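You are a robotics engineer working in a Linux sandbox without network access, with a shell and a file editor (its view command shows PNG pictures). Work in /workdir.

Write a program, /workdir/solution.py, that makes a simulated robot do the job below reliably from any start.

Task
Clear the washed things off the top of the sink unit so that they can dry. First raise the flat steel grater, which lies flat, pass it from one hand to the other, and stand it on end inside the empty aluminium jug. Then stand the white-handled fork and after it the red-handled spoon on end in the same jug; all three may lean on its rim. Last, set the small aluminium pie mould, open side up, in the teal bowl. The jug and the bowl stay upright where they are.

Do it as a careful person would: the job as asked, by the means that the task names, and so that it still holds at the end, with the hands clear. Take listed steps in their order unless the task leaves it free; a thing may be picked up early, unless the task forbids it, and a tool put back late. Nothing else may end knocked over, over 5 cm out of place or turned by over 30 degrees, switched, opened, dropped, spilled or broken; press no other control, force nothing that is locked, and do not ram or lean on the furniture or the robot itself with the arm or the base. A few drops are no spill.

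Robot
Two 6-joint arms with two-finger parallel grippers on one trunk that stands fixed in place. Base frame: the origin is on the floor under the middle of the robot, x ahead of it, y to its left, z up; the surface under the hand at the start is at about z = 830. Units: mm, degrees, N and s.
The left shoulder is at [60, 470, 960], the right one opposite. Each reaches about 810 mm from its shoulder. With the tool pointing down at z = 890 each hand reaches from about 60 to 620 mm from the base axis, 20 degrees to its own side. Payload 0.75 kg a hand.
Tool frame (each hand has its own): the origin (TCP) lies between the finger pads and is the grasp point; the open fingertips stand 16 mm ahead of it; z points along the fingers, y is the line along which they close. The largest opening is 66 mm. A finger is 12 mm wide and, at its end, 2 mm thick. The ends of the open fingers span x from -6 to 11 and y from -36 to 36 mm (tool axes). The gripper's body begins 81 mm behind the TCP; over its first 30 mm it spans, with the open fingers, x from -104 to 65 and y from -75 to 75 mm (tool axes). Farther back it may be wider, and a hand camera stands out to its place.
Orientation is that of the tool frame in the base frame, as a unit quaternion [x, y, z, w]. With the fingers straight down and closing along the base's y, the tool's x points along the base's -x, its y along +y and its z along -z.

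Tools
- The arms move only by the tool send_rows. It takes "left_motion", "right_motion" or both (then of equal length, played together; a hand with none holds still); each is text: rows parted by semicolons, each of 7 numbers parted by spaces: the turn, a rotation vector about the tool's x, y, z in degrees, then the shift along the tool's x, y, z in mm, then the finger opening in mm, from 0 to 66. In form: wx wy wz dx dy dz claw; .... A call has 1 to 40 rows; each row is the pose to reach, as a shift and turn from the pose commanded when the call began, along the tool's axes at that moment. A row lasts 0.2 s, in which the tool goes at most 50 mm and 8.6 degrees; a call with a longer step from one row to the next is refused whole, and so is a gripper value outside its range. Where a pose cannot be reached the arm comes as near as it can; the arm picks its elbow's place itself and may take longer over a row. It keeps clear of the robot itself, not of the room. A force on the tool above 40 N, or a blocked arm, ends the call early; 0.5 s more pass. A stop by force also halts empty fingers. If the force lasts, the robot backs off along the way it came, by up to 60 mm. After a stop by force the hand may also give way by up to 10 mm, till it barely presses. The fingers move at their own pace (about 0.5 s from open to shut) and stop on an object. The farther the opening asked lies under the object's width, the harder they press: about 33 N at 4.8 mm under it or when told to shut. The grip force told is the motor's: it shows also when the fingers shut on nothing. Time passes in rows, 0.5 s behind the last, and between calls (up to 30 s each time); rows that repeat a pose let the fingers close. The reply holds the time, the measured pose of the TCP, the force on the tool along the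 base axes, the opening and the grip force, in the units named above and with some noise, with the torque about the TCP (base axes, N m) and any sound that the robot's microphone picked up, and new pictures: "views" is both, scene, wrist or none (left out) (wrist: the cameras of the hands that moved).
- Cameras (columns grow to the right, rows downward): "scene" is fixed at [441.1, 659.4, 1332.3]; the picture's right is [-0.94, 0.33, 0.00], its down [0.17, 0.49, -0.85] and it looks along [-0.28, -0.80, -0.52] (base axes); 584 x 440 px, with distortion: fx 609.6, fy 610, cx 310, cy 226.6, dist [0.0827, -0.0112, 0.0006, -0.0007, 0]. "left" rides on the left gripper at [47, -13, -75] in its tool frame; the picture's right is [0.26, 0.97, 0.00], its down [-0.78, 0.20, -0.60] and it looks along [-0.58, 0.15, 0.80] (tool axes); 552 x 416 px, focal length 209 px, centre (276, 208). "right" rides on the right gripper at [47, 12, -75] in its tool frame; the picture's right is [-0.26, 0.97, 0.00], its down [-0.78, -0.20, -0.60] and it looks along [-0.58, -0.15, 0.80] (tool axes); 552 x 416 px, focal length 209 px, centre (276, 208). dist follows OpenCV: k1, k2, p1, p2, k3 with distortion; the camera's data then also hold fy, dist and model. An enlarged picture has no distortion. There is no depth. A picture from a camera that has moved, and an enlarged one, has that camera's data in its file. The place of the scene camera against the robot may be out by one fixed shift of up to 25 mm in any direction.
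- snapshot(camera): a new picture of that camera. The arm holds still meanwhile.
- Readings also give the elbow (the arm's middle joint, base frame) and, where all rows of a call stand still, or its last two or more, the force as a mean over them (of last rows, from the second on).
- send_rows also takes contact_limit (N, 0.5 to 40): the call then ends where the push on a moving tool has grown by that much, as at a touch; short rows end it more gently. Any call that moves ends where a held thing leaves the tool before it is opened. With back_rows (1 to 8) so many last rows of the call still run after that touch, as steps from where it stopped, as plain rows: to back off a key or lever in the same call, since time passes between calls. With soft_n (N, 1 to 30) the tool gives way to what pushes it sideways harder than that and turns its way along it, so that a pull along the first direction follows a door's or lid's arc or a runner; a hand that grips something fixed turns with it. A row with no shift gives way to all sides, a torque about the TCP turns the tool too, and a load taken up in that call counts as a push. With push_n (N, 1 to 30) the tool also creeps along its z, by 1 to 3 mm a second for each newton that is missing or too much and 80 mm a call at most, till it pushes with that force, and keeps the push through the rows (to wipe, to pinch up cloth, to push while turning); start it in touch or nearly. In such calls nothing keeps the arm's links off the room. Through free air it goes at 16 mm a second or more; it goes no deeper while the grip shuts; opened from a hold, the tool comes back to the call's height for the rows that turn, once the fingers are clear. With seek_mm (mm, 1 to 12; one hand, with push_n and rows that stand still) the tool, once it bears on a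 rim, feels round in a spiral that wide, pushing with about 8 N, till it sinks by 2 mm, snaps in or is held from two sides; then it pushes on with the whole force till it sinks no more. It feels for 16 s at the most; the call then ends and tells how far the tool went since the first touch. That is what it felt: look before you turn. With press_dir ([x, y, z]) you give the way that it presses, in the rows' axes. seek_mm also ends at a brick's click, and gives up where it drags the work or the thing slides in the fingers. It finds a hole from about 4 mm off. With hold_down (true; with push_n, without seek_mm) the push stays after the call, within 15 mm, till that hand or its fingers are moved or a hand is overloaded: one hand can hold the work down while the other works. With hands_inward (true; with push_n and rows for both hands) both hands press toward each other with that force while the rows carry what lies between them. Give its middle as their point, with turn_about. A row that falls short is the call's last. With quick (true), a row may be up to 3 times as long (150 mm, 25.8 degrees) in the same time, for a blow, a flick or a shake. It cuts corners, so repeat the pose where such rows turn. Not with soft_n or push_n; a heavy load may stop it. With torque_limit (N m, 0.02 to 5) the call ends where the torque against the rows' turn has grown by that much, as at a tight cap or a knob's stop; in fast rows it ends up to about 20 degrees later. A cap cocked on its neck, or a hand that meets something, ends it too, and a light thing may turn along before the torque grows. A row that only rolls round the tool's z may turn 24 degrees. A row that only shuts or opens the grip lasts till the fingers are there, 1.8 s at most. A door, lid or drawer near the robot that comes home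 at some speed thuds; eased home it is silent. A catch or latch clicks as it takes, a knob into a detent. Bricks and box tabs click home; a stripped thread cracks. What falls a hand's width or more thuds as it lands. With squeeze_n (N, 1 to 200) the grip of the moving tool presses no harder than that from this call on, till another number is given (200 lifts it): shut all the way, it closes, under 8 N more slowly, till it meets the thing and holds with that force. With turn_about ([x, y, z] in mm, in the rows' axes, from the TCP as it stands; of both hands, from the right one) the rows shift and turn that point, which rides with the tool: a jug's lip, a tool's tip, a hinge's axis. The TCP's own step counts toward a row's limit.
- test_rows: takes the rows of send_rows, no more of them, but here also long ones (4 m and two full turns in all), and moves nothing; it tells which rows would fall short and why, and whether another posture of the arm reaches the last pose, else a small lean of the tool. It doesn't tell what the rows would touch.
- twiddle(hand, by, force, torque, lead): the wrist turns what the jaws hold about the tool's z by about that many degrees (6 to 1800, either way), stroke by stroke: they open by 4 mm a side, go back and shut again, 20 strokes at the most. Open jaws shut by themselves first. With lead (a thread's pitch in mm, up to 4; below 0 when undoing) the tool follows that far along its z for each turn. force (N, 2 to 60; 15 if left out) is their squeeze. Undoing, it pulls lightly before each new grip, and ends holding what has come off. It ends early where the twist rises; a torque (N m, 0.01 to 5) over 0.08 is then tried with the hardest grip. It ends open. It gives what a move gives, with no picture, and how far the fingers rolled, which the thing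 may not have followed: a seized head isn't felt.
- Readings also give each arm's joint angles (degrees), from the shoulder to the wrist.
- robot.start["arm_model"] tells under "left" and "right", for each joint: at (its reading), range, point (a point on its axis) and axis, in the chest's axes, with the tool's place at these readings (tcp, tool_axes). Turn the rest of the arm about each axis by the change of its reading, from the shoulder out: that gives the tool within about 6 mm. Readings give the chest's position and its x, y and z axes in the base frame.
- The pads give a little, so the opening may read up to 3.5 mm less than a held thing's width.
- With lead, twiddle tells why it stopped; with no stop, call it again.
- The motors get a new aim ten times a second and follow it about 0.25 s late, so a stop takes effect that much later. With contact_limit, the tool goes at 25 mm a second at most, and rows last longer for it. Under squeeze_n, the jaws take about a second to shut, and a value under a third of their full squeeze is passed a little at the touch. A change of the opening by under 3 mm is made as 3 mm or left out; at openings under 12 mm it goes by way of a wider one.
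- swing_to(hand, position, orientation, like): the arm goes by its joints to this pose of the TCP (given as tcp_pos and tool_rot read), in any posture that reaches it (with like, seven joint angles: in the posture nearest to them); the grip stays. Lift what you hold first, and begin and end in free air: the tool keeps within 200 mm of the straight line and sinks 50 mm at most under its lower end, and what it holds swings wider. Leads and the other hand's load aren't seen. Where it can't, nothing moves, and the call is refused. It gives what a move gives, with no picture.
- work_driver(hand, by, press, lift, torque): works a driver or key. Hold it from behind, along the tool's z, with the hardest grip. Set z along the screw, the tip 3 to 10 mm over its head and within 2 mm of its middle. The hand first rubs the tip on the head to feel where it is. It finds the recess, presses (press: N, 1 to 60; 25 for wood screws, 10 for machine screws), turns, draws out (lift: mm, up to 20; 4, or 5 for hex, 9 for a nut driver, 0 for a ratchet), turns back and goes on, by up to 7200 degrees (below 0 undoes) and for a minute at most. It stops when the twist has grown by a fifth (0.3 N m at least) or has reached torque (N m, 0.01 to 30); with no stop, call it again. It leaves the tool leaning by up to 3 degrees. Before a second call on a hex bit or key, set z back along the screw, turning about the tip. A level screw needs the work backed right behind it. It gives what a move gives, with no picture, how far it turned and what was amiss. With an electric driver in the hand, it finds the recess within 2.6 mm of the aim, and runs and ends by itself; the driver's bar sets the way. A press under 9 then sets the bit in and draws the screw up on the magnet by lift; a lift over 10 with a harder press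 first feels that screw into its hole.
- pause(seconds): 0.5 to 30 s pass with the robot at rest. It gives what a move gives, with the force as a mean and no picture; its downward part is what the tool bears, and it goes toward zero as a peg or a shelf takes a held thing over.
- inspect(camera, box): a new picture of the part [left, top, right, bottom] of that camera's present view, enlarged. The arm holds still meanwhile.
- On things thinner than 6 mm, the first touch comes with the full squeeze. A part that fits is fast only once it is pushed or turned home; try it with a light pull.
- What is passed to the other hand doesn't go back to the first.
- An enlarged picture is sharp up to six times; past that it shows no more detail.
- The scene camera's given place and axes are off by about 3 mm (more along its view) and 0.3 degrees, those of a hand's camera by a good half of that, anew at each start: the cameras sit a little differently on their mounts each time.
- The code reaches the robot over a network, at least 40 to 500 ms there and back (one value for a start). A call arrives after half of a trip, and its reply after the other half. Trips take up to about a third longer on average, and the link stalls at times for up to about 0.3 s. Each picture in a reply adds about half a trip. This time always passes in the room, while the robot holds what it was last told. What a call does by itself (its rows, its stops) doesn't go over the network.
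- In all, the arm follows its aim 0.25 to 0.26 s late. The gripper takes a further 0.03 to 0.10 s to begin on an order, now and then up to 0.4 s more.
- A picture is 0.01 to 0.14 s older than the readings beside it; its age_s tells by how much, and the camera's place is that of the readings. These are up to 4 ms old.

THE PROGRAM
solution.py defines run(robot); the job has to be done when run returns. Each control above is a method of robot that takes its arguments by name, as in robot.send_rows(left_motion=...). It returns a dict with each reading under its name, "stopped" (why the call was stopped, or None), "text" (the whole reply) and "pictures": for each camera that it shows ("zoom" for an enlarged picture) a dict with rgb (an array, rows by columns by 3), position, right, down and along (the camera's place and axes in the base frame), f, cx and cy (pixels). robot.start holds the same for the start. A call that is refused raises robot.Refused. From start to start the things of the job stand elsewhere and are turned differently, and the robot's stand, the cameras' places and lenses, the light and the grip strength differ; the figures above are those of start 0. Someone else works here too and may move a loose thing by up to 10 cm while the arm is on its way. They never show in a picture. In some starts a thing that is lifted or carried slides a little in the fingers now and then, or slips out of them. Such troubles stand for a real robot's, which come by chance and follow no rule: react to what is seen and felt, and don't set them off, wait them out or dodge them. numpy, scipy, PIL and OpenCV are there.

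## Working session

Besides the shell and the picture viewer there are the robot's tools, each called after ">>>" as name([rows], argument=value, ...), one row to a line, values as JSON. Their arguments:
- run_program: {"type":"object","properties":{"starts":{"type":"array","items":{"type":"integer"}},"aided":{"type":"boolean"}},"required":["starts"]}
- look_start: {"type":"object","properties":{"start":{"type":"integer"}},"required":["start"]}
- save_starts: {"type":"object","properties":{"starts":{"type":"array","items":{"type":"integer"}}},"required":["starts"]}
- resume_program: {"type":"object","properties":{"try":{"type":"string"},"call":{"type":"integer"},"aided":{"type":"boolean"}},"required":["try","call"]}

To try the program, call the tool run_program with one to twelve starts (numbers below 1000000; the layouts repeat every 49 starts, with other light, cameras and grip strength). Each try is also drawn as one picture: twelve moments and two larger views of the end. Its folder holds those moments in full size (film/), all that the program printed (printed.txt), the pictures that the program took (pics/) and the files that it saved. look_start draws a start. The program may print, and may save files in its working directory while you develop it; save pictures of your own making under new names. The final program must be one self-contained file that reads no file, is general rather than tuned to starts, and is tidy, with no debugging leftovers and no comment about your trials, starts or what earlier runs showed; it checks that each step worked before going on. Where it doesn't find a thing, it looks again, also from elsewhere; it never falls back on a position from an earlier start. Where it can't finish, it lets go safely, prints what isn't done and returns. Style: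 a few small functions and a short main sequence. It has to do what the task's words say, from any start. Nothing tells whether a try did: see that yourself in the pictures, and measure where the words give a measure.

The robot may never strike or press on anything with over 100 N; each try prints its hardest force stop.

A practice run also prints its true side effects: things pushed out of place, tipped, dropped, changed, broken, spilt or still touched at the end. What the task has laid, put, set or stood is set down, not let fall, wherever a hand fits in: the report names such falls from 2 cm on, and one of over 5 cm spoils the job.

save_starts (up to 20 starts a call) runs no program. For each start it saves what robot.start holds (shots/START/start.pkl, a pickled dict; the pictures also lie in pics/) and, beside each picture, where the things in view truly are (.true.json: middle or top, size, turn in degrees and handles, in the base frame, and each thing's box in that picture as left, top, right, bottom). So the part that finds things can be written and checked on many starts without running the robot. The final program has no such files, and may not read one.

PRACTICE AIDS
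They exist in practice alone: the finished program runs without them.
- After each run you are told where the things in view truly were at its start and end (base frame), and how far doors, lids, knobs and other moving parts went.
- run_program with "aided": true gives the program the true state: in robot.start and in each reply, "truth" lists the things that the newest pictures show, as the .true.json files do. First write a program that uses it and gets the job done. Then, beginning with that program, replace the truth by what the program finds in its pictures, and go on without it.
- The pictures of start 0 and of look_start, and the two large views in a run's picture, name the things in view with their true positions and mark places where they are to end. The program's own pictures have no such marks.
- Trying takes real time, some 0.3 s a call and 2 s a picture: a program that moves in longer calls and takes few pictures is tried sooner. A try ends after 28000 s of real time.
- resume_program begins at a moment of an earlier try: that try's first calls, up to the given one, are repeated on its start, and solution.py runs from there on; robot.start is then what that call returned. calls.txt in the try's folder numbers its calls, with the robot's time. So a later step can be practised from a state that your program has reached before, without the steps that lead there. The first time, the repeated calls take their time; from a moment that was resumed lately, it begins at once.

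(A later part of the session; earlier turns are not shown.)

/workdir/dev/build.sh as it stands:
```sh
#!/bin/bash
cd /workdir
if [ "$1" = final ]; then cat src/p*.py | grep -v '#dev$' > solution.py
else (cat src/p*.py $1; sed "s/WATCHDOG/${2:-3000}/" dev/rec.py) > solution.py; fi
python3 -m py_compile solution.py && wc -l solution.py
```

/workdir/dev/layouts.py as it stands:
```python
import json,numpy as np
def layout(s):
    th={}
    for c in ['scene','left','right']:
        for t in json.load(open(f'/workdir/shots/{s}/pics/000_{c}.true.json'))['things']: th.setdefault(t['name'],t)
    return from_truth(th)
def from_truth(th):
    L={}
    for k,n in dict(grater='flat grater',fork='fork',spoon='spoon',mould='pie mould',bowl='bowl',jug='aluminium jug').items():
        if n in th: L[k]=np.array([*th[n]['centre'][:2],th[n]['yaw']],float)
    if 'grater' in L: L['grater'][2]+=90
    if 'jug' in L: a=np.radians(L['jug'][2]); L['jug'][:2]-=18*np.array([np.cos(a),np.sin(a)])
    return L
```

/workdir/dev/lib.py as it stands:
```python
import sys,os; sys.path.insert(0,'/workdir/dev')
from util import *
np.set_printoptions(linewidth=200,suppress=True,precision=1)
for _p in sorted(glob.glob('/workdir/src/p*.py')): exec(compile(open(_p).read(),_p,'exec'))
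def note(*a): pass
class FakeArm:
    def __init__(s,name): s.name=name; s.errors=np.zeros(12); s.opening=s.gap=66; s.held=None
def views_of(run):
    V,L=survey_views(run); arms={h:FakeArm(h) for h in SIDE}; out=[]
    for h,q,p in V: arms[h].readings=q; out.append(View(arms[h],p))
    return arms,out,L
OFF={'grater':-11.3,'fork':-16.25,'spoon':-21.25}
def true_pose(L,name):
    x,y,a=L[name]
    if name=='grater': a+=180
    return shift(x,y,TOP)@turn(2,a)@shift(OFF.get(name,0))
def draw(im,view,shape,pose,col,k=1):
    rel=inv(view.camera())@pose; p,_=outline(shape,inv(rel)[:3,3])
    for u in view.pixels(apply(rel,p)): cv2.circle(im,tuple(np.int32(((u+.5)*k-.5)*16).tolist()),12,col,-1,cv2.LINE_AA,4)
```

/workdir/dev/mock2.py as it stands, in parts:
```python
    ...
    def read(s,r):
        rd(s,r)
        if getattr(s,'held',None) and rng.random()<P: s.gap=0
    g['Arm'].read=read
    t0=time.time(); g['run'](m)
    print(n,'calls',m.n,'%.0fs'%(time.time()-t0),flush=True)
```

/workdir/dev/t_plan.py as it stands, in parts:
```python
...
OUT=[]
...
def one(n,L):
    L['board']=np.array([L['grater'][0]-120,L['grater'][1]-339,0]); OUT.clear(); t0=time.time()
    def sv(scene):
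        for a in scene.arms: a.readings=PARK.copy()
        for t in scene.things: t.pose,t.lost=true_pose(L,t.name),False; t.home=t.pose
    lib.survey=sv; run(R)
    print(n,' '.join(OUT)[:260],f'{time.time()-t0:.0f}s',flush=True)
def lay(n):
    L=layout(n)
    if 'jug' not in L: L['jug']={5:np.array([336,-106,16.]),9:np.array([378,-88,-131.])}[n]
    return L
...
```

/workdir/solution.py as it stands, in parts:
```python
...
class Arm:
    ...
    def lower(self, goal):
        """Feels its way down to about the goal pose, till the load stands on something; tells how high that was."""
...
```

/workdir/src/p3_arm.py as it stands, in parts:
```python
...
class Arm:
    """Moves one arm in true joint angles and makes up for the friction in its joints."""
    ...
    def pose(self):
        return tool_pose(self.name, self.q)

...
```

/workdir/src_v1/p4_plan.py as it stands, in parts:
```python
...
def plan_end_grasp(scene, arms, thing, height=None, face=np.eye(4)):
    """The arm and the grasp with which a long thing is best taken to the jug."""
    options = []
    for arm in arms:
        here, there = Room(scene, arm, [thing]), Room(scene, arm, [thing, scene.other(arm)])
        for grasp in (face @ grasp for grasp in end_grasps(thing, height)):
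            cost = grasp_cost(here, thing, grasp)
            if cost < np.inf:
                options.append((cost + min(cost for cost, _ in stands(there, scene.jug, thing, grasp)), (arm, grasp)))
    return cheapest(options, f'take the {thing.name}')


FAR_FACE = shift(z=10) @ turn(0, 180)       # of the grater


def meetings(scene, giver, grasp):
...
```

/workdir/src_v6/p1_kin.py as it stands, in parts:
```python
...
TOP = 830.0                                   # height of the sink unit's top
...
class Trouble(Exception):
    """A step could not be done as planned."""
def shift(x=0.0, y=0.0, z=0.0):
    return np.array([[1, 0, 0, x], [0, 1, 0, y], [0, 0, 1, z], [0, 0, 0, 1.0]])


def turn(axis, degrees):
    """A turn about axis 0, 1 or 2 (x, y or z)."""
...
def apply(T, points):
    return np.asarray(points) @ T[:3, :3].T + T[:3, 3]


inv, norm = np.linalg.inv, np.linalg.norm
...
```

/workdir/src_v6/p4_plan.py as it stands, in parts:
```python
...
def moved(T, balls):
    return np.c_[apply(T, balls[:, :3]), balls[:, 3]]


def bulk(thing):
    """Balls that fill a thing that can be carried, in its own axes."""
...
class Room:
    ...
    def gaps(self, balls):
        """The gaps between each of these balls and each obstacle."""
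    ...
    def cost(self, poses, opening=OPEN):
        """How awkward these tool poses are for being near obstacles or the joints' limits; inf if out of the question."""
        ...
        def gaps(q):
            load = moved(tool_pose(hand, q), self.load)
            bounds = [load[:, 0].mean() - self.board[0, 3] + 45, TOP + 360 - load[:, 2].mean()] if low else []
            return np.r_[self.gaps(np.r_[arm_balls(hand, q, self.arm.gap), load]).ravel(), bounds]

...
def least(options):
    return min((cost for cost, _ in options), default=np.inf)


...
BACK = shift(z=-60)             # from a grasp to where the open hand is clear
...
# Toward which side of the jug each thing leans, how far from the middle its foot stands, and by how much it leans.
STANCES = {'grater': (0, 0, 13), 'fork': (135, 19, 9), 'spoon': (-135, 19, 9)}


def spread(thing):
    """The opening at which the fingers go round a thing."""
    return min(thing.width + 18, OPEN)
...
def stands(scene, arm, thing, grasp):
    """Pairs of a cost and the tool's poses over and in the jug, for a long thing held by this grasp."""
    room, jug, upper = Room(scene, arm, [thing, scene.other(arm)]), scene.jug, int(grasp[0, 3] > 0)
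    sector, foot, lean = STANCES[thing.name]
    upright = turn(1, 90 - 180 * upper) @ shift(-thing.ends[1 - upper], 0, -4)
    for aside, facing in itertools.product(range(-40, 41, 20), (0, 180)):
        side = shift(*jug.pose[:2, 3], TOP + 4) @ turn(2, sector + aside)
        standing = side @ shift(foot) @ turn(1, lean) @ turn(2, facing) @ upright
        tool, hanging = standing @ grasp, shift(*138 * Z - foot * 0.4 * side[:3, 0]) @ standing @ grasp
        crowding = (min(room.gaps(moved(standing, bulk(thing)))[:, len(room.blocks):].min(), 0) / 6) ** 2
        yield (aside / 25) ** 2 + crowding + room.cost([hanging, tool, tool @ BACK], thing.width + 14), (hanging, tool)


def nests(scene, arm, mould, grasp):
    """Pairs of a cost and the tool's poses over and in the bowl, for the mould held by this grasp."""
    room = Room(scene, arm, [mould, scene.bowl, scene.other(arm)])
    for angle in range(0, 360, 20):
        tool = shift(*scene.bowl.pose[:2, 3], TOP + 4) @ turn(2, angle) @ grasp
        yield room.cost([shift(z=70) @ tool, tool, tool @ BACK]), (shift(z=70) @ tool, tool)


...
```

```bash
cd /workdir; python3 - <<'E'
for p in ('dev/mock2.py',):
    s=open(p).read()
    s=s.replace("    g['Arm'].read=read\n","    g['Arm'].read=read; lw=g['Arm'].lower; g['Arm'].lower=lambda s,goal,lw=lw:max(lw(s,goal),0)\n")
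    open(p,'w').write(s)
p='dev/t_plan.py'; s=open(p).read()
s=s.replace("OUT=[]\n","OUT=[]; _lw=Arm.lower; Arm.lower=lambda s,goal:max(_lw(s,goal),0)\n",1); open(p,'w').write(s)
E
cat > dev/t_turn.py <<'E'
"""utensil turns by an angle in the fingers (droop direction positive)"""
import sys; sys.path.insert(0,'/workdir/dev')
from t_plan import *
for n in map(int,sys.argv[2:]):
  for ang in map(int,sys.argv[1].split(',')):
    done=set()
    def ch(view,arm,jug):
        t=arm.held
        if t.name not in done:
            done.add(t.name); far=np.array([t.ends[int(inv(arm.hold)[0,3]<0)],0,0])
            c=[turn(1,a)@arm.hold for a in (ang,-ang)]; c.sort(key=lambda h:-apply(h,far)[2]*np.sign(ang))
            arm.hold=c[0]; raise Trouble('turned')
    lib.confirm_hold=ch
    print(ang,end=' '); one(n,lay(n))
E
(OMP_NUM_THREADS=1 timeout 500 python3 dev/t_turn.py 20,46,70,88,-20,-45 38 3 12 > /tmp/a.txt 2>&1 &  OMP_NUM_THREADS=1 timeout 500 python3 dev/t_turn.py 20,46,70,88,-20,-45 32 29 35 > /tmp/b.txt 2>&1; wait); cat /tmp/a.txt /tmp/b.txt | sed 's/^\([-0-9]* [0-9]*\) [^|]*|/\1/'
```

```text
20 38 tf0 l:x-52 sf0 wj1 !!turned sf3 wj2 | ts2 r:x-44 ss1 wj2 <3/25,1s> !!turned ss5 wj2 | tm0 r:x0 sm0 16s
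46 38 tf0 l:x-52 sf0 wj1 !!turned sf2 wj2 | ts2 r:x-44 ss1 wj1 <3/26,1s> !!turned ss3 wj2 | tm0 r:x0 sm0 16s
70 38 tf0 l:x-52 sf0 wj1 !!turned sfinf !!there is no room to stand the fork in the jug sfinf !!there is no room to stand the fork in the jug pfinf !!there is no room to put the fork down sfinf !!there is no room to stand the fork in t 10s
88 38 tf0 l:x-52 sf0 wj1 !!turned sf1 wj2 <3/20,1s> | ts2 r:x-44 ss1 wj1 <3/26,1s> !!turned ss2 wj2 <3/24,1s> | tm0 r:x0 sm0 16s
-20 38 tf0 l:x-52 sf0 wj1 !!turned sf2 wj2 | ts2 r:x-44 ss1 wj2 <3/25,1s> !!turned ss5 wj2 | tm0 r:x0 sm0 14s
-45 38 tf0 l:x-52 sf0 wj1 !!turned sfinf !!there is no room to stand the fork in the jug sfinf !!there is no room to stand the fork in the jug pf0 tf1 l:x-52 sf1 wj3 | ts3 r:x-44 ss2 wj2 <4/17,1s> !!turned ssinf !!there is no room to st 21s
20 3 tf1 l:x-52 sf1 wj1 !!turned sf3 wj1 | ts4 r:x-44 ss4 wj2 !!turned ss6 wj2 | tm0 r:x0 sm0 14s
46 3 tf1 l:x-52 sf1 wj1 !!turned sf2 wj1 <3/19,0s> | ts4 r:x-44 ss4 wj2 !!turned ss6 wj2 <3/13,1s> | tm0 r:x0 sm0 17s
70 3 tf1 l:x-52 sf1 wj1 !!turned sf1 wj1 <3/20,1s> | ts2 r:x-44 ss2 wj2 <3/27,0s> !!turned ss3 wj2 <3/17,0s> | tm0 r:x0 sm0 16s
88 3 tf1 l:x-52 sf1 wj1 !!turned sf10 wj2 <None/22,2s> | ts1 r:x-44 ss1 wj1 <3/26,1s> !!turned ss2 wj2 <3/17,0s> | tm0 r:x0 sm0 18s
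-20 3 tf1 l:x-52 sf1 wj1 !!turned sfinf !!there is no room to stand the fork in the jug sfinf !!there is no room to stand the fork in the jug pf0 tf2 l:x-52 sf2 wj2 | ts4 r:x-44 ss4 wj2 <None/12,1s> !!turned ss8 wj1 <None/16,2s> | tm0  21s
-45 3 tf1 l:x-52 sf1 wj1 !!turned sfinf !!there is no room to stand the fork in the jug sfinf !!there is no room to stand the fork in the jug pf11 tf2 l:x-52 sf2 wj2 | ts4 r:x-44 ss4 wj2 <None/12,1s> !!turned ssinf !!there is no room t 21s
20 12 tf0 l:x-36 sf0 wj1 !!turned sf3 wj2 | ts4 r:x-44 ss2 wj2 <None/20,1s> !!turned ss5 wj2 | tm0 r:x0 sm0 15s
46 12 tf0 l:x-36 sf0 wj1 !!turned sf2 wj2 <3/14,0s> | ts4 r:x-44 ss2 wj2 <None/21,1s> !!turned ss3 wj2 | tm0 r:x0 sm0 14s
70 12 tf0 l:x-36 sf0 wj1 !!turned sfinf !!there is no room to stand the fork in the jug sfinf !!there is no room to stand the fork in the jug pfinf !!there is no room to put the fork down sfinf !!there is no room to stand  8s
88 12 tf0 l:x-36 sf0 wj1 !!turned sf3 wj2 | ts3 r:x-44 ss1 wj1 <3/19,0s> !!turned ss2 wj1 | tm0 r:x0 sm0 12s
-20 12 tf0 l:x-36 sf0 wj1 !!turned sf4 wj2 | ts4 r:x-44 ss2 wj2 <None/20,1s> !!turned ss7 wj2 | tm0 r:x0 sm0 14s
-45 12 tf0 l:x-36 sf0 wj1 !!turned sfinf !!there is no room to stand the fork in the jug sfinf !!there is no room to stand the fork in the jug pf0 tf2 l:x-52 sf1 wj3 | ts5 r:x-44 ss3 wj2 <None/16,0s> <3/23,1s> !!turned ssin 17s
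20 32 tf1 l:x-52 sf1 wj2 !!turned sf3 wj2 | ts1 r:x-44 ss1 wj2 <3/17,0s> !!turned ss4 wj2 <3/18,0s> | tm0 r:x0 sm0 13s
46 32 tf1 l:x-52 sf1 wj2 !!turned sf2 wj2 <3/17,0s> | ts1 r:x-44 ss1 wj2 <3/17,0s> !!turned ss3 wj2 <None/10,0s> <4/15,1s> | tm0 r:x0 sm0 15s
70 32 tf1 l:x-52 sf1 wj2 !!turned sf2 wj2 <3/22,1s> | ts1 r:x-44 ss1 wj2 <3/17,0s> !!turned ssinf !!there is no room to stand the spoon in the jug ssinf !!there is no room to stand the spoon in the jug psinf !!there is no room to put t 15s
88 32 tf1 l:x-52 sf1 wj2 !!turned sfinf !!there is no room to stand the fork in the jug sfinf !!there is no room to stand the fork in the jug pfinf !!there is no room to put the fork down sfinf !!there is no room to stand the fork in t 8s
-20 32 tf1 l:x-52 sf1 wj2 !!turned sfinf !!there is no room to stand the fork in the jug sfinf !!there is no room to stand the fork in the jug pf0 tf3 l:x-36 sf2 wj3 | ts2 r:x-44 ss2 wj2 <None/14,1s> <3/20,1s> !!turned ss5 wj2 <None/13, 16s
-45 32 tf1 l:x-52 sf1 wj2 !!turned sfinf !!there is no room to stand the fork in the jug sfinf !!there is no room to stand the fork in the jug pf11 tf3 l:x-36 sf2 wj3 | ts2 r:x-44 ss2 wj2 <None/14,1s> <3/20,0s> !!turned ssinf !!there is 20s
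20 29 tf0 l:x-36 sf0 wj1 <3/49,1s> !!turned sf3 wj1 | ts3 r:x-44 ss2 wj1 !!turned ss5 wj2 | tm0 r:x0 sm0 14s
46 29 tf0 l:x-36 sf0 wj1 <3/49,1s> !!turned sf3 wj1 | ts3 r:x-44 ss2 wj1 !!turned ss4 wj2 | tm0 r:x0 sm0 17s
70 29 tf0 l:x-36 sf0 wj1 <3/49,1s> !!turned sfinf !!there is no room to stand the fork in the jug sfinf !!there is no room to stand the fork in the jug pfinf !!there is no room to put the fork down sfinf !!there is no room to stand the 10s
88 29 tf0 l:x-36 sf0 wj1 <3/49,1s> !!turned sf1 wj2 | ts2 r:x-44 ss2 wj2 <3/25,1s> !!turned ss2 wj2 <None/14,1s> | tm0 r:x0 sm0 15s
-20 29 tf0 l:x-36 sf0 wj1 <3/49,1s> !!turned sf4 wj1 | ts3 r:x-44 ss2 wj1 !!turned ss8 wj2 | tm0 r:x0 sm0 17s
-45 29 tf0 l:x-36 sf0 wj1 <3/49,1s> !!turned sfinf !!there is no room to stand the fork in the jug sfinf !!there is no room to stand the fork in the jug pf0 tf2 l:x-52 sf2 wj2 | ts4 r:x-44 ss3 wj2 <3/18,1s> !!turned ssinf !!there is no  22s
20 35 tf1 l:x-52 sf1 wj1 <3/34,1s> !!turned sf4 wj2 | ts2 r:x-44 ss2 wj2 !!turned ss5 wj2 | tm0 r:x0 sm0 15s
46 35 tf1 l:x-52 sf1 wj1 <3/34,0s> !!turned sfinf !!there is no room to stand the fork in the jug sfinf !!there is no room to stand the fork in the jug pfinf !!there is no room to put the fork down sfinf !!there is no room to s 7s
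70 35 tf1 l:x-52 sf1 wj1 <3/34,0s> !!turned sfinf !!there is no room to stand the fork in the jug sfinf !!there is no room to stand the fork in the jug pfinf !!there is no room to put the fork down sfinf !!there is no room to s 9s
88 35 tf1 l:x-52 sf1 wj1 <3/34,1s> !!turned sfinf !!there is no room to stand the fork in the jug sfinf !!there is no room to stand the fork in the jug pfinf !!there is no room to put the fork down sfinf !!there is no room to s 7s
-20 35 tf1 l:x-52 sf1 wj1 <3/34,1s> !!turned sf3 wj2 | ts3 r:x-44 ss3 wj2 <3/17,0s> !!turned ss8 wj2 | tm0 r:x0 sm0 14s
-45 35 tf1 l:x-52 sf1 wj1 <3/34,0s> !!turned sfinf !!there is no room to stand the fork in the jug sfinf !!there is no room to stand the fork in the jug pf0 tf2 l:x-52 sf2 wj2 | ts4 r:x-44 ss4 wj2 <3/19,0s> !!turned ssinf !!ther 16s
```

```bash
cd /workdir; python3 - <<'E'
p='src/p4_plan.py'; s=open(p).read()
a=s.index('    for aside, facing in itertools.product(range(-40, 41, 20), (0, 180)):'); b=s.index('def nests')
s=s[:a]+'''    options = []
    for oddness, aside, facing, slant in VARIANTS:
        if oddness > (15 if thing is scene.grater else least(options)):
            break
        side = shift(*jug.pose[:2, 3], TOP + 4) @ turn(2, sector + aside)
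        standing = side @ shift(foot - 2 * slant) @ turn(1, lean + slant) @ turn(2, facing) @ upright
        tool, hanging = standing @ grasp, shift(*138 * Z + (slant - 0.4 * foot) * side[:3, 0]) @ standing @ grasp
        crowding = (min(room.gaps(moved(standing, bulk(thing)))[:, len(room.blocks):].min(), 0) / 6) ** 2
        options.append((oddness + crowding + room.cost([hanging, tool, tool @ BACK], thing.width + 14), (hanging, tool)))
    return options


'''+s[b:]
s=s.replace('''STANCES = {'grater': (0, 0, 13), 'fork': (135, 19, 9), 'spoon': (-135, 19, 9)}
''','''STANCES = {'grater': (0, 0, 13), 'fork': (135, 19, 9), 'spoon': (-135, 19, 9)}
# Departures from a stance, the plainest first: a turn round the jug, a turn about the thing's length, and more lean.
VARIANTS = sorted(((aside / 25) ** 2 + 16 * (abs(aside) > 40 or facing % 180 > 0) + 2 * slant, aside, facing, slant)
                  for aside in range(-80, 81, 20) for facing in range(0, 360, 45) for slant in (0, 8, 16))
''')
open(p,'w').write(s)
E
sed -i "s/print(n,' '.join(OUT)\[:260\]/print(n,' '.join(OUT).replace('there is no room to ','no:')[:230]/" dev/t_plan.py
(OMP_NUM_THREADS=1 timeout 560 python3 dev/t_turn.py 35,46,58,70,88 38 3 12 1 > /tmp/a.txt 2>&1 &  OMP_NUM_THREADS=1 timeout 560 python3 dev/t_turn.py 35,46,58,70,88 32 29 35 8 > /tmp/b.txt 2>&1; wait); cat /tmp/a.txt /tmp/b.txt | sed 's/^\([-0-9]* [0-9]*\) [^|]*|/\1/; s/<[^>]*> //g; s/wj[0-9]* //g' | cut -c1-150
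```

```text
35 38 tf0 l:x-52 sf0 !!turned sf2 | ts2 r:x-44 ss1 !!turned ss3 | tm0 r:x0 sm0 17s
46 38 tf0 l:x-52 sf0 !!turned sf2 | ts2 r:x-44 ss1 !!turned ss3 | tm0 r:x0 sm0 18s
58 38 tf0 l:x-52 sf0 !!turned sf2 | ts2 r:x-44 ss1 !!turned ss3 | tm0 r:x0 sm0 20s
70 38 tf0 l:x-52 sf0 !!turned sf18 | ts2 r:x-44 ss1 !!turned ss2 | tm0 r:x0 sm0 22s
88 38 tf0 l:x-52 sf0 !!turned sf1 | ts2 r:x-44 ss1 !!turned ss2 | tm0 r:x0 sm0 20s
35 3 tf1 l:x-52 sf1 !!turned sf2 | ts2 r:x-44 ss2 !!turned ss4 | tm0 r:x0 sm0 19s
46 3 tf1 l:x-52 sf1 !!turned sf2 | ts4 r:x-44 ss4 !!turned ss6 | tm0 r:x0 sm0 17s
58 3 tf1 l:x-52 sf1 !!turned sf2 | ts2 r:x-44 ss2 !!turned ss3 | tm0 r:x0 sm0 19s
70 3 tf1 l:x-52 sf1 !!turned sf1 | ts2 r:x-44 ss2 !!turned ss3 | tm0 r:x0 sm0 14s
88 3 tf1 l:x-52 sf1 !!turned sf10 | ts1 r:x-44 ss1 !!turned ss2 | tm0 r:x0 sm0 16s
35 12 tf0 l:x-36 sf0 !!turned sf3 | ts4 r:x-44 ss2 !!turned ss3 | tm0 r:x0 sm0 18s
46 12 tf0 l:x-36 sf0 !!turned sf2 | ts4 r:x-44 ss2 !!turned ss3 | tm0 r:x0 sm0 17s
58 12 tf0 l:x-36 sf0 !!turned sf4 | ts4 r:x-44 ss2 !!turned ss3 | tm0 r:x0 sm0 18s
70 12 tf0 l:x-36 sf0 !!turned sf23 | ts3 r:x-44 ss1 !!turned ss2 | tm0 r:x0 sm0 15s
88 12 tf0 l:x-36 sf0 !!turned sf3 | ts3 r:x-44 ss1 !!turned ss2 | tm0 r:x0 sm0 17s
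35 1 tf1 l:x-52 sf1 !!turned sf2 | ts4 r:x-44 ss2 !!turned ss4 | tm0 r:x0 sm0 20s
46 1 tf1 l:x-52 sf1 !!turned sf2 | ts4 r:x-44 ss2 !!turned ss3 | tm0 r:x0 sm0 21s
58 1 tf1 l:x-52 sf1 !!turned sf1 | ts4 r:x-44 ss2 !!turned ss3 | tm0 r:x0 sm0 21s
70 1 tf1 l:x-52 sf1 !!turned sf1 | ts4 r:x-44 ss2 !!turned ss3 | tm0 r:x0 sm0 22s
88 1 tf1 l:x-52 sf1 !!turned sf2 | ts4 r:x-44 ss2 !!turned ss2 | tm0 r:x0 sm0 22s
35 32 tf1 l:x-52 sf1 !!turned sf3 | ts1 r:x-44 ss1 !!turned ss3 | tm0 r:x0 sm0 16s
46 32 tf1 l:x-52 sf1 !!turned sf2 | ts1 r:x-44 ss1 !!turned ss3 | tm0 r:x0 sm0 17s
58 32 tf1 l:x-52 sf1 !!turned sf2 | ts1 r:x-44 ss1 !!turned ss4 | tm0 r:x0 sm0 19s
70 32 tf1 l:x-52 sf1 !!turned sf2 | ts1 r:x-44 ss1 !!turned ss20 | tm0 r:x0 sm0 18s
88 32 tf1 l:x-52 sf1 !!turned sf18 | ts1 r:x-44 ss1 !!turned ss1 | tm0 r:x0 sm0 23s
35 29 tf0 l:x-36 sf0 !!turned sf3 | ts2 r:x-44 ss2 !!turned ss4 | tm0 r:x0 sm0 20s
46 29 tf0 l:x-36 sf0 !!turned sf3 | ts3 r:x-44 ss2 !!turned ss4 | tm0 r:x0 sm0 18s
58 29 tf0 l:x-36 sf0 !!turned sf4 | ts3 r:x-44 ss2 !!turned ss5 | tm0 r:x0 sm0 21s
70 29 tf0 l:x-36 sf0 !!turned sf22 | ts2 r:x-44 ss1 !!turned ss2 | tm0 r:x0 sm0 17s
88 29 tf0 l:x-36 sf0 !!turned sf1 | ts2 r:x-44 ss2 !!turned ss2 | tm0 r:x0 sm0 19s
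35 35 tf1 l:x-52 sf1 !!turned sf18 | ts1 r:x-44 ss1 !!turned ss4 | tm0 r:x0 sm0 17s
46 35 tf1 l:x-52 sf1 !!turned sf30 | ts1 r:x-44 ss1 !!turned ss3 | tm0 r:x0 sm0 16s
58 35 tf1 l:x-52 sf1 !!turned sf44 | ts1 r:x-44 ss1 !!turned ss2 | tm0 r:x0 sm0 16s
70 35 tf1 l:x-52 sf1 !!turned sfinf !!no:stand the fork in the jug sfinf !!no:stand the fork in the jug pfinf !!no:put the fork down sfinf !!no:stand 
88 35 tf1 l:x-52 sf1 !!turned sf45 | ts1 r:x-44 ss1 !!turned ss2 | tm0 r:x0 sm0 19s
35 8 tf0 l:x-52 sf0 !!turned sf2 | ts26 r:x-44 ss21 !!turned ss2 | tm0 r:x0 sm0 19s
46 8 tf0 l:x-52 sf0 !!turned sf3 | ts26 r:x-44 ss21 !!turned ss3 | tm0 r:x0 sm0 22s
58 8 tf0 l:x-52 sf0 !!turned sf18 | ts27 r:x-44 ss21 !!turned ss2 | tm0 r:x0 sm0 22s
70 8 tf0 l:x-52 sf0 !!turned sf2 | ts26 r:x-44 ss21 !!turned ss1 | tm0 r:x0 sm0 21s
88 8 tf0 l:x-52 sf0 !!turned sf1 | ts26 r:x-44 ss21 !!turned ss3 | tm0 r:x0 sm0 21s
```

```bash
cd /workdir; sed -i "s|        options.append((oddness + crowding + room.cost(\[hanging, tool, tool @ BACK\], thing.width + 14), (hanging, tool)))|&|" src/p4_plan.py
cat > dev/t_odd.py <<'E'
import sys; sys.path.insert(0,'/workdir/dev')
from t_plan import *
_st=lib.stand
def st(scene,arm):
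    o=stands(scene,arm,arm.held,inv(arm.hold)); c=[x[0] for x in o]; i=int(np.argmin(c))
    if VARIANTS[i][0]>15: OUT.append('ODD%s(plain %.0f)'%(VARIANTS[i][1:],min(c[:10])))
    _st(scene,arm)
lib.stand=st
for n in map(int,sys.argv[1:]): one(n,lay(n))
E
(OMP_NUM_THREADS=1 timeout 570 python3 dev/t_odd.py $(seq 0 19) > /tmp/a.txt 2>&1 &  OMP_NUM_THREADS=1 timeout 570 python3 dev/t_odd.py $(seq 20 38) > /tmp/b.txt 2>&1; wait); cat /tmp/a.txt /tmp/b.txt | sed 's/<[^>]*> //g; s/wj[0-9]* //g' | cut -c1-150
```

```text
0 tg3 l:x-48 pg0 tg21 sg19 | tf1 l:x-52 sf1 | ts3 r:x-44 ss3 | tm0 r:x0 sm0 15s
1 tg0 l:x5 pg0 tg26 sg24 | tf1 l:x-52 sf1 | ts6 r:x-44 ss4 | tm0 r:x0 sm0 17s
2 tg0 l:x-15 pg0 tg21 sg19 | tf1 l:x-52 sf1 | ts1 r:x-44 ss1 | tm0 r:x0 sm0 14s
3 tg0 l:x-15 pg0 tg24 sg24 | tf1 l:x-52 sf1 | ts3 r:x-44 ss3 | tm0 r:x0 sm0 14s
4 tg0 l:x-15 pg0 tg24 sg24 | tf0 l:x-52 sf0 | ts5 r:x-44 ss1 | tm0 r:x0 sm0 14s
5 tg2 l:x-48 pg0 tg18 sg18 | tf0 l:x-52 sf0 | ts23 r:x-44 ODD(-40, 90, 0)(plain inf) ss22 | tm1 r:x0 sm0 15s
6 tg1 l:x-35 pg0 tg20 sg18 | tf0 l:x-36 sf0 | ts5 r:x-44 ss1 | tm0 r:x0 sm0 15s
7 tg1 l:x-15 pg0 tg20 sg18 | tf1 l:x-52 sf1 | ts3 r:x-44 ss3 | tm0 r:x0 sm0 11s
8 tg0 l:x-15 pg0 tg20 sg18 | tf0 l:x-52 sf0 | ts26 r:x-44 ODD(-20, 90, 0)(plain inf) ss20 | tm0 r:x0 sm0 17s
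9 tg0 l:x-15 pg0 tg18 sg18 | tf3 r:x62 sf2 | ts6 r:x-44 ss4 | tm0 r:x0 sm0 13s
10 tg1 l:x-35 pg0 tg20 sg18 | tf1 l:x-36 sf0 | ts1 r:x-44 ss1 | tm0 r:x0 sm0 9s
11 tg1 l:x-35 pg0 tg20 sg18 | tf0 l:x-36 sf0 | ts1 r:x-44 ss1 | tm0 r:x0 sm0 9s
12 tg0 l:x-15 pg0 tg20 sg18 | tf0 l:x-36 sf0 | ts3 r:x-44 ss1 | tm0 r:x0 sm0 12s
13 tg0 l:x5 pg0 tg20 sg19 | tf0 l:x-52 sf0 | ts6 r:x-44 ss1 | tm0 r:x0 sm0 12s
14 tg0 l:x5 pg0 tg22 sg21 | tf0 l:x-36 sf0 | ts5 r:x-44 ss2 | tm0 r:x0 sm0 11s
15 tg0 l:x5 pg0 tg20 sg18 | tf0 l:x-52 sf0 | ts2 r:x-44 ss1 | tm0 r:x0 sm0 12s
16 tg0 l:x5 pg0 tg21 sg20 | tf0 l:x-52 sf0 | ts3 r:x-44 ss1 | tm0 r:x0 sm0 11s
17 tg0 l:x5 pg0 tg19 sg18 | tf1 l:x-52 sf1 | ts3 r:x-44 ss2 | tm0 r:x0 sm0 12s
18 tg6 l:x-35 pg0 tg18 sg18 | tf1 l:x-36 sf1 | ts6 r:x-44 ss2 | tm0 r:x0 sm0 16s
19 tg1 l:x-35 pg0 tg20 sg18 | tf1 l:x-36 sf0 | ts5 r:x-44 ss0 | tm0 r:x0 sm0 13s
20 tg0 l:x-15 pg0 tg21 sg21 | tf0 l:x-36 sf0 | ts49 r:x54 ss48 | tm0 r:x0 sm0 15s
21 tg0 l:x-15 pg0 tg24 sg24 | tf0 l:x-36 sf0 | ts1 r:x-44 ss0 | tm0 r:x0 sm0 16s
22 tg3 l:x-48 pg0 tg18 sg18 | tf1 l:x-52 sf1 | ts3 r:x-44 ss2 | tm0 r:x0 sm0 16s
23 tg0 l:x-15 pg0 tg20 sg18 | tf1 l:x-36 sf0 | ts9 r:x-44 ss2 | tm0 r:x0 sm0 13s
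24 tg0 l:x5 pg0 tg20 sg19 | tf1 l:x-52 sf1 | ts4 r:x-44 ss4 | tm0 r:x0 sm0 14s
25 tg0 l:x-15 pg0 tg20 sg18 | tf0 l:x-36 sf0 | ts1 r:x-44 ss1 | tm0 r:x0 sm0 12s
26 tg0 l:x-15 pg0 tg20 sg18 | tf0 l:x-52 sf0 | ts1 r:x-44 ss1 | tm0 r:x0 sm0 11s
27 tg0 l:x-15 pg0 tg18 sg18 | tf0 l:x-52 sf0 | ts12 r:x-28 ss5 | tm0 r:x0 sm0 15s
28 tg0 l:x-15 pg0 tg20 sg18 | tf0 l:x-36 sf0 | ts8 r:x-28 ss5 | tm0 r:x0 sm0 17s
29 tg0 l:x-15 pg0 tg24 sg24 | tf0 l:x-36 sf0 | ts2 r:x-44 ss1 | tm0 r:x0 sm0 13s
30 tg4 l:x-48 pg0 tg25 sg25 | tf1 l:x-52 sf1 | ts29 r:x-44 ODD(-40, 90, 0)(plain inf) ss24 | tm0 r:x0 sm0 11s
31 tg0 l:x-15 pg0 tg20 sg18 | tf1 l:x-52 sf1 | ts3 r:x-44 ss1 | tm0 r:x0 sm0 12s
32 tg4 l:x-48 pg0 tg25 sg25 | tf1 l:x-52 sf1 | ts1 r:x-44 ss1 | tm0 r:x0 sm0 12s
33 tg1 l:x-15 pg0 tg20 sg18 | tf1 l:x-52 sf1 | ts3 r:x-44 ss2 | tm0 r:x0 sm0 10s
34 tg0 l:x-15 pg0 tg20 sg18 | tf0 l:x-52 sf0 | ts22 r:x-44 ODD(-20, 90, 0)(plain inf) ss20 | tm0 r:x0 sm0 15s
35 tg4 l:x5 pg0 tg19 sg18 | tf1 l:x-52 sf1 | ts2 r:x-44 ss2 | tm0 r:x0 sm0 15s
36 tg1 l:x-35 pg0 tg20 sg18 | tf0 l:x-52 sf0 | ts5 r:x-44 ss1 | tm0 r:x0 sm0 13s
37 tg0 l:x-15 pg0 tg20 sg18 | tf0 l:x-52 sf0 | ts2 r:x-44 ss1 | tm0 r:x0 sm0 15s
38 tg0 l:x-15 pg0 tg21 sg19 | tf0 l:x-52 sf0 | ts1 r:x-44 ss0 | tm0 r:x0 sm0 14s
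```

```bash
cd /workdir
dev/build.sh; (OMP_NUM_THREADS=1 timeout 300 python3 dev/mock2.py 5 8 > /tmp/m1.txt 2>&1) & (SLIP=0.04 OMP_NUM_THREADS=1 timeout 300 python3 dev/mock2.py 30 38 > /tmp/m2.txt 2>&1) & wait; tail /tmp/m1.txt /tmp/m2.txt; grep -n "def lower" -A14 solution.py
```

```text
1131 solution.py
==> /tmp/m1.txt <==
All put away.
5 calls 121 22s
All put away.
8 calls 120 26s

==> /tmp/m2.txt <==
All put away.
30 calls 121 22s
Trouble: the grater slipped out of the right hand
Trouble: there is no room to take the grater
Trouble: there is no room to take the grater
Trouble: the mould slipped out of the right hand
Trouble: the mould slipped out of the right hand
All put away.
38 calls 194 50s
475:    def lower(self, goal):
476-        """Feels its way down to about the goal pose, till the load stands on something; tells how high that was."""
477-        steps = [(30, 14), (18, 10), (10, 4), (4, 3), (-2, 3), (-8, 3), (-14, 3)]       # heights and the shortfalls allowed
478-        for height, slack in steps if self.held.ends else steps[:-1]:
479-            self.slide(shift(z=height) @ goal, 0.4)
480-            short = (self.pose - goal)[2, 3] - height
481-            note('step', height, (self.pose - shift(z=height) @ goal)[:3, 3])  #dev
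482-            if short > slack:
483-                break
484-        self.slide(shift(z=max(short - 1, 0)) @ self.pose)      # takes the push off
485-        return height + short
486-
487-    def grip(self, opening):
488-        """Sets the fingers and waits till they have got there."""
489-        self.opening = opening
```

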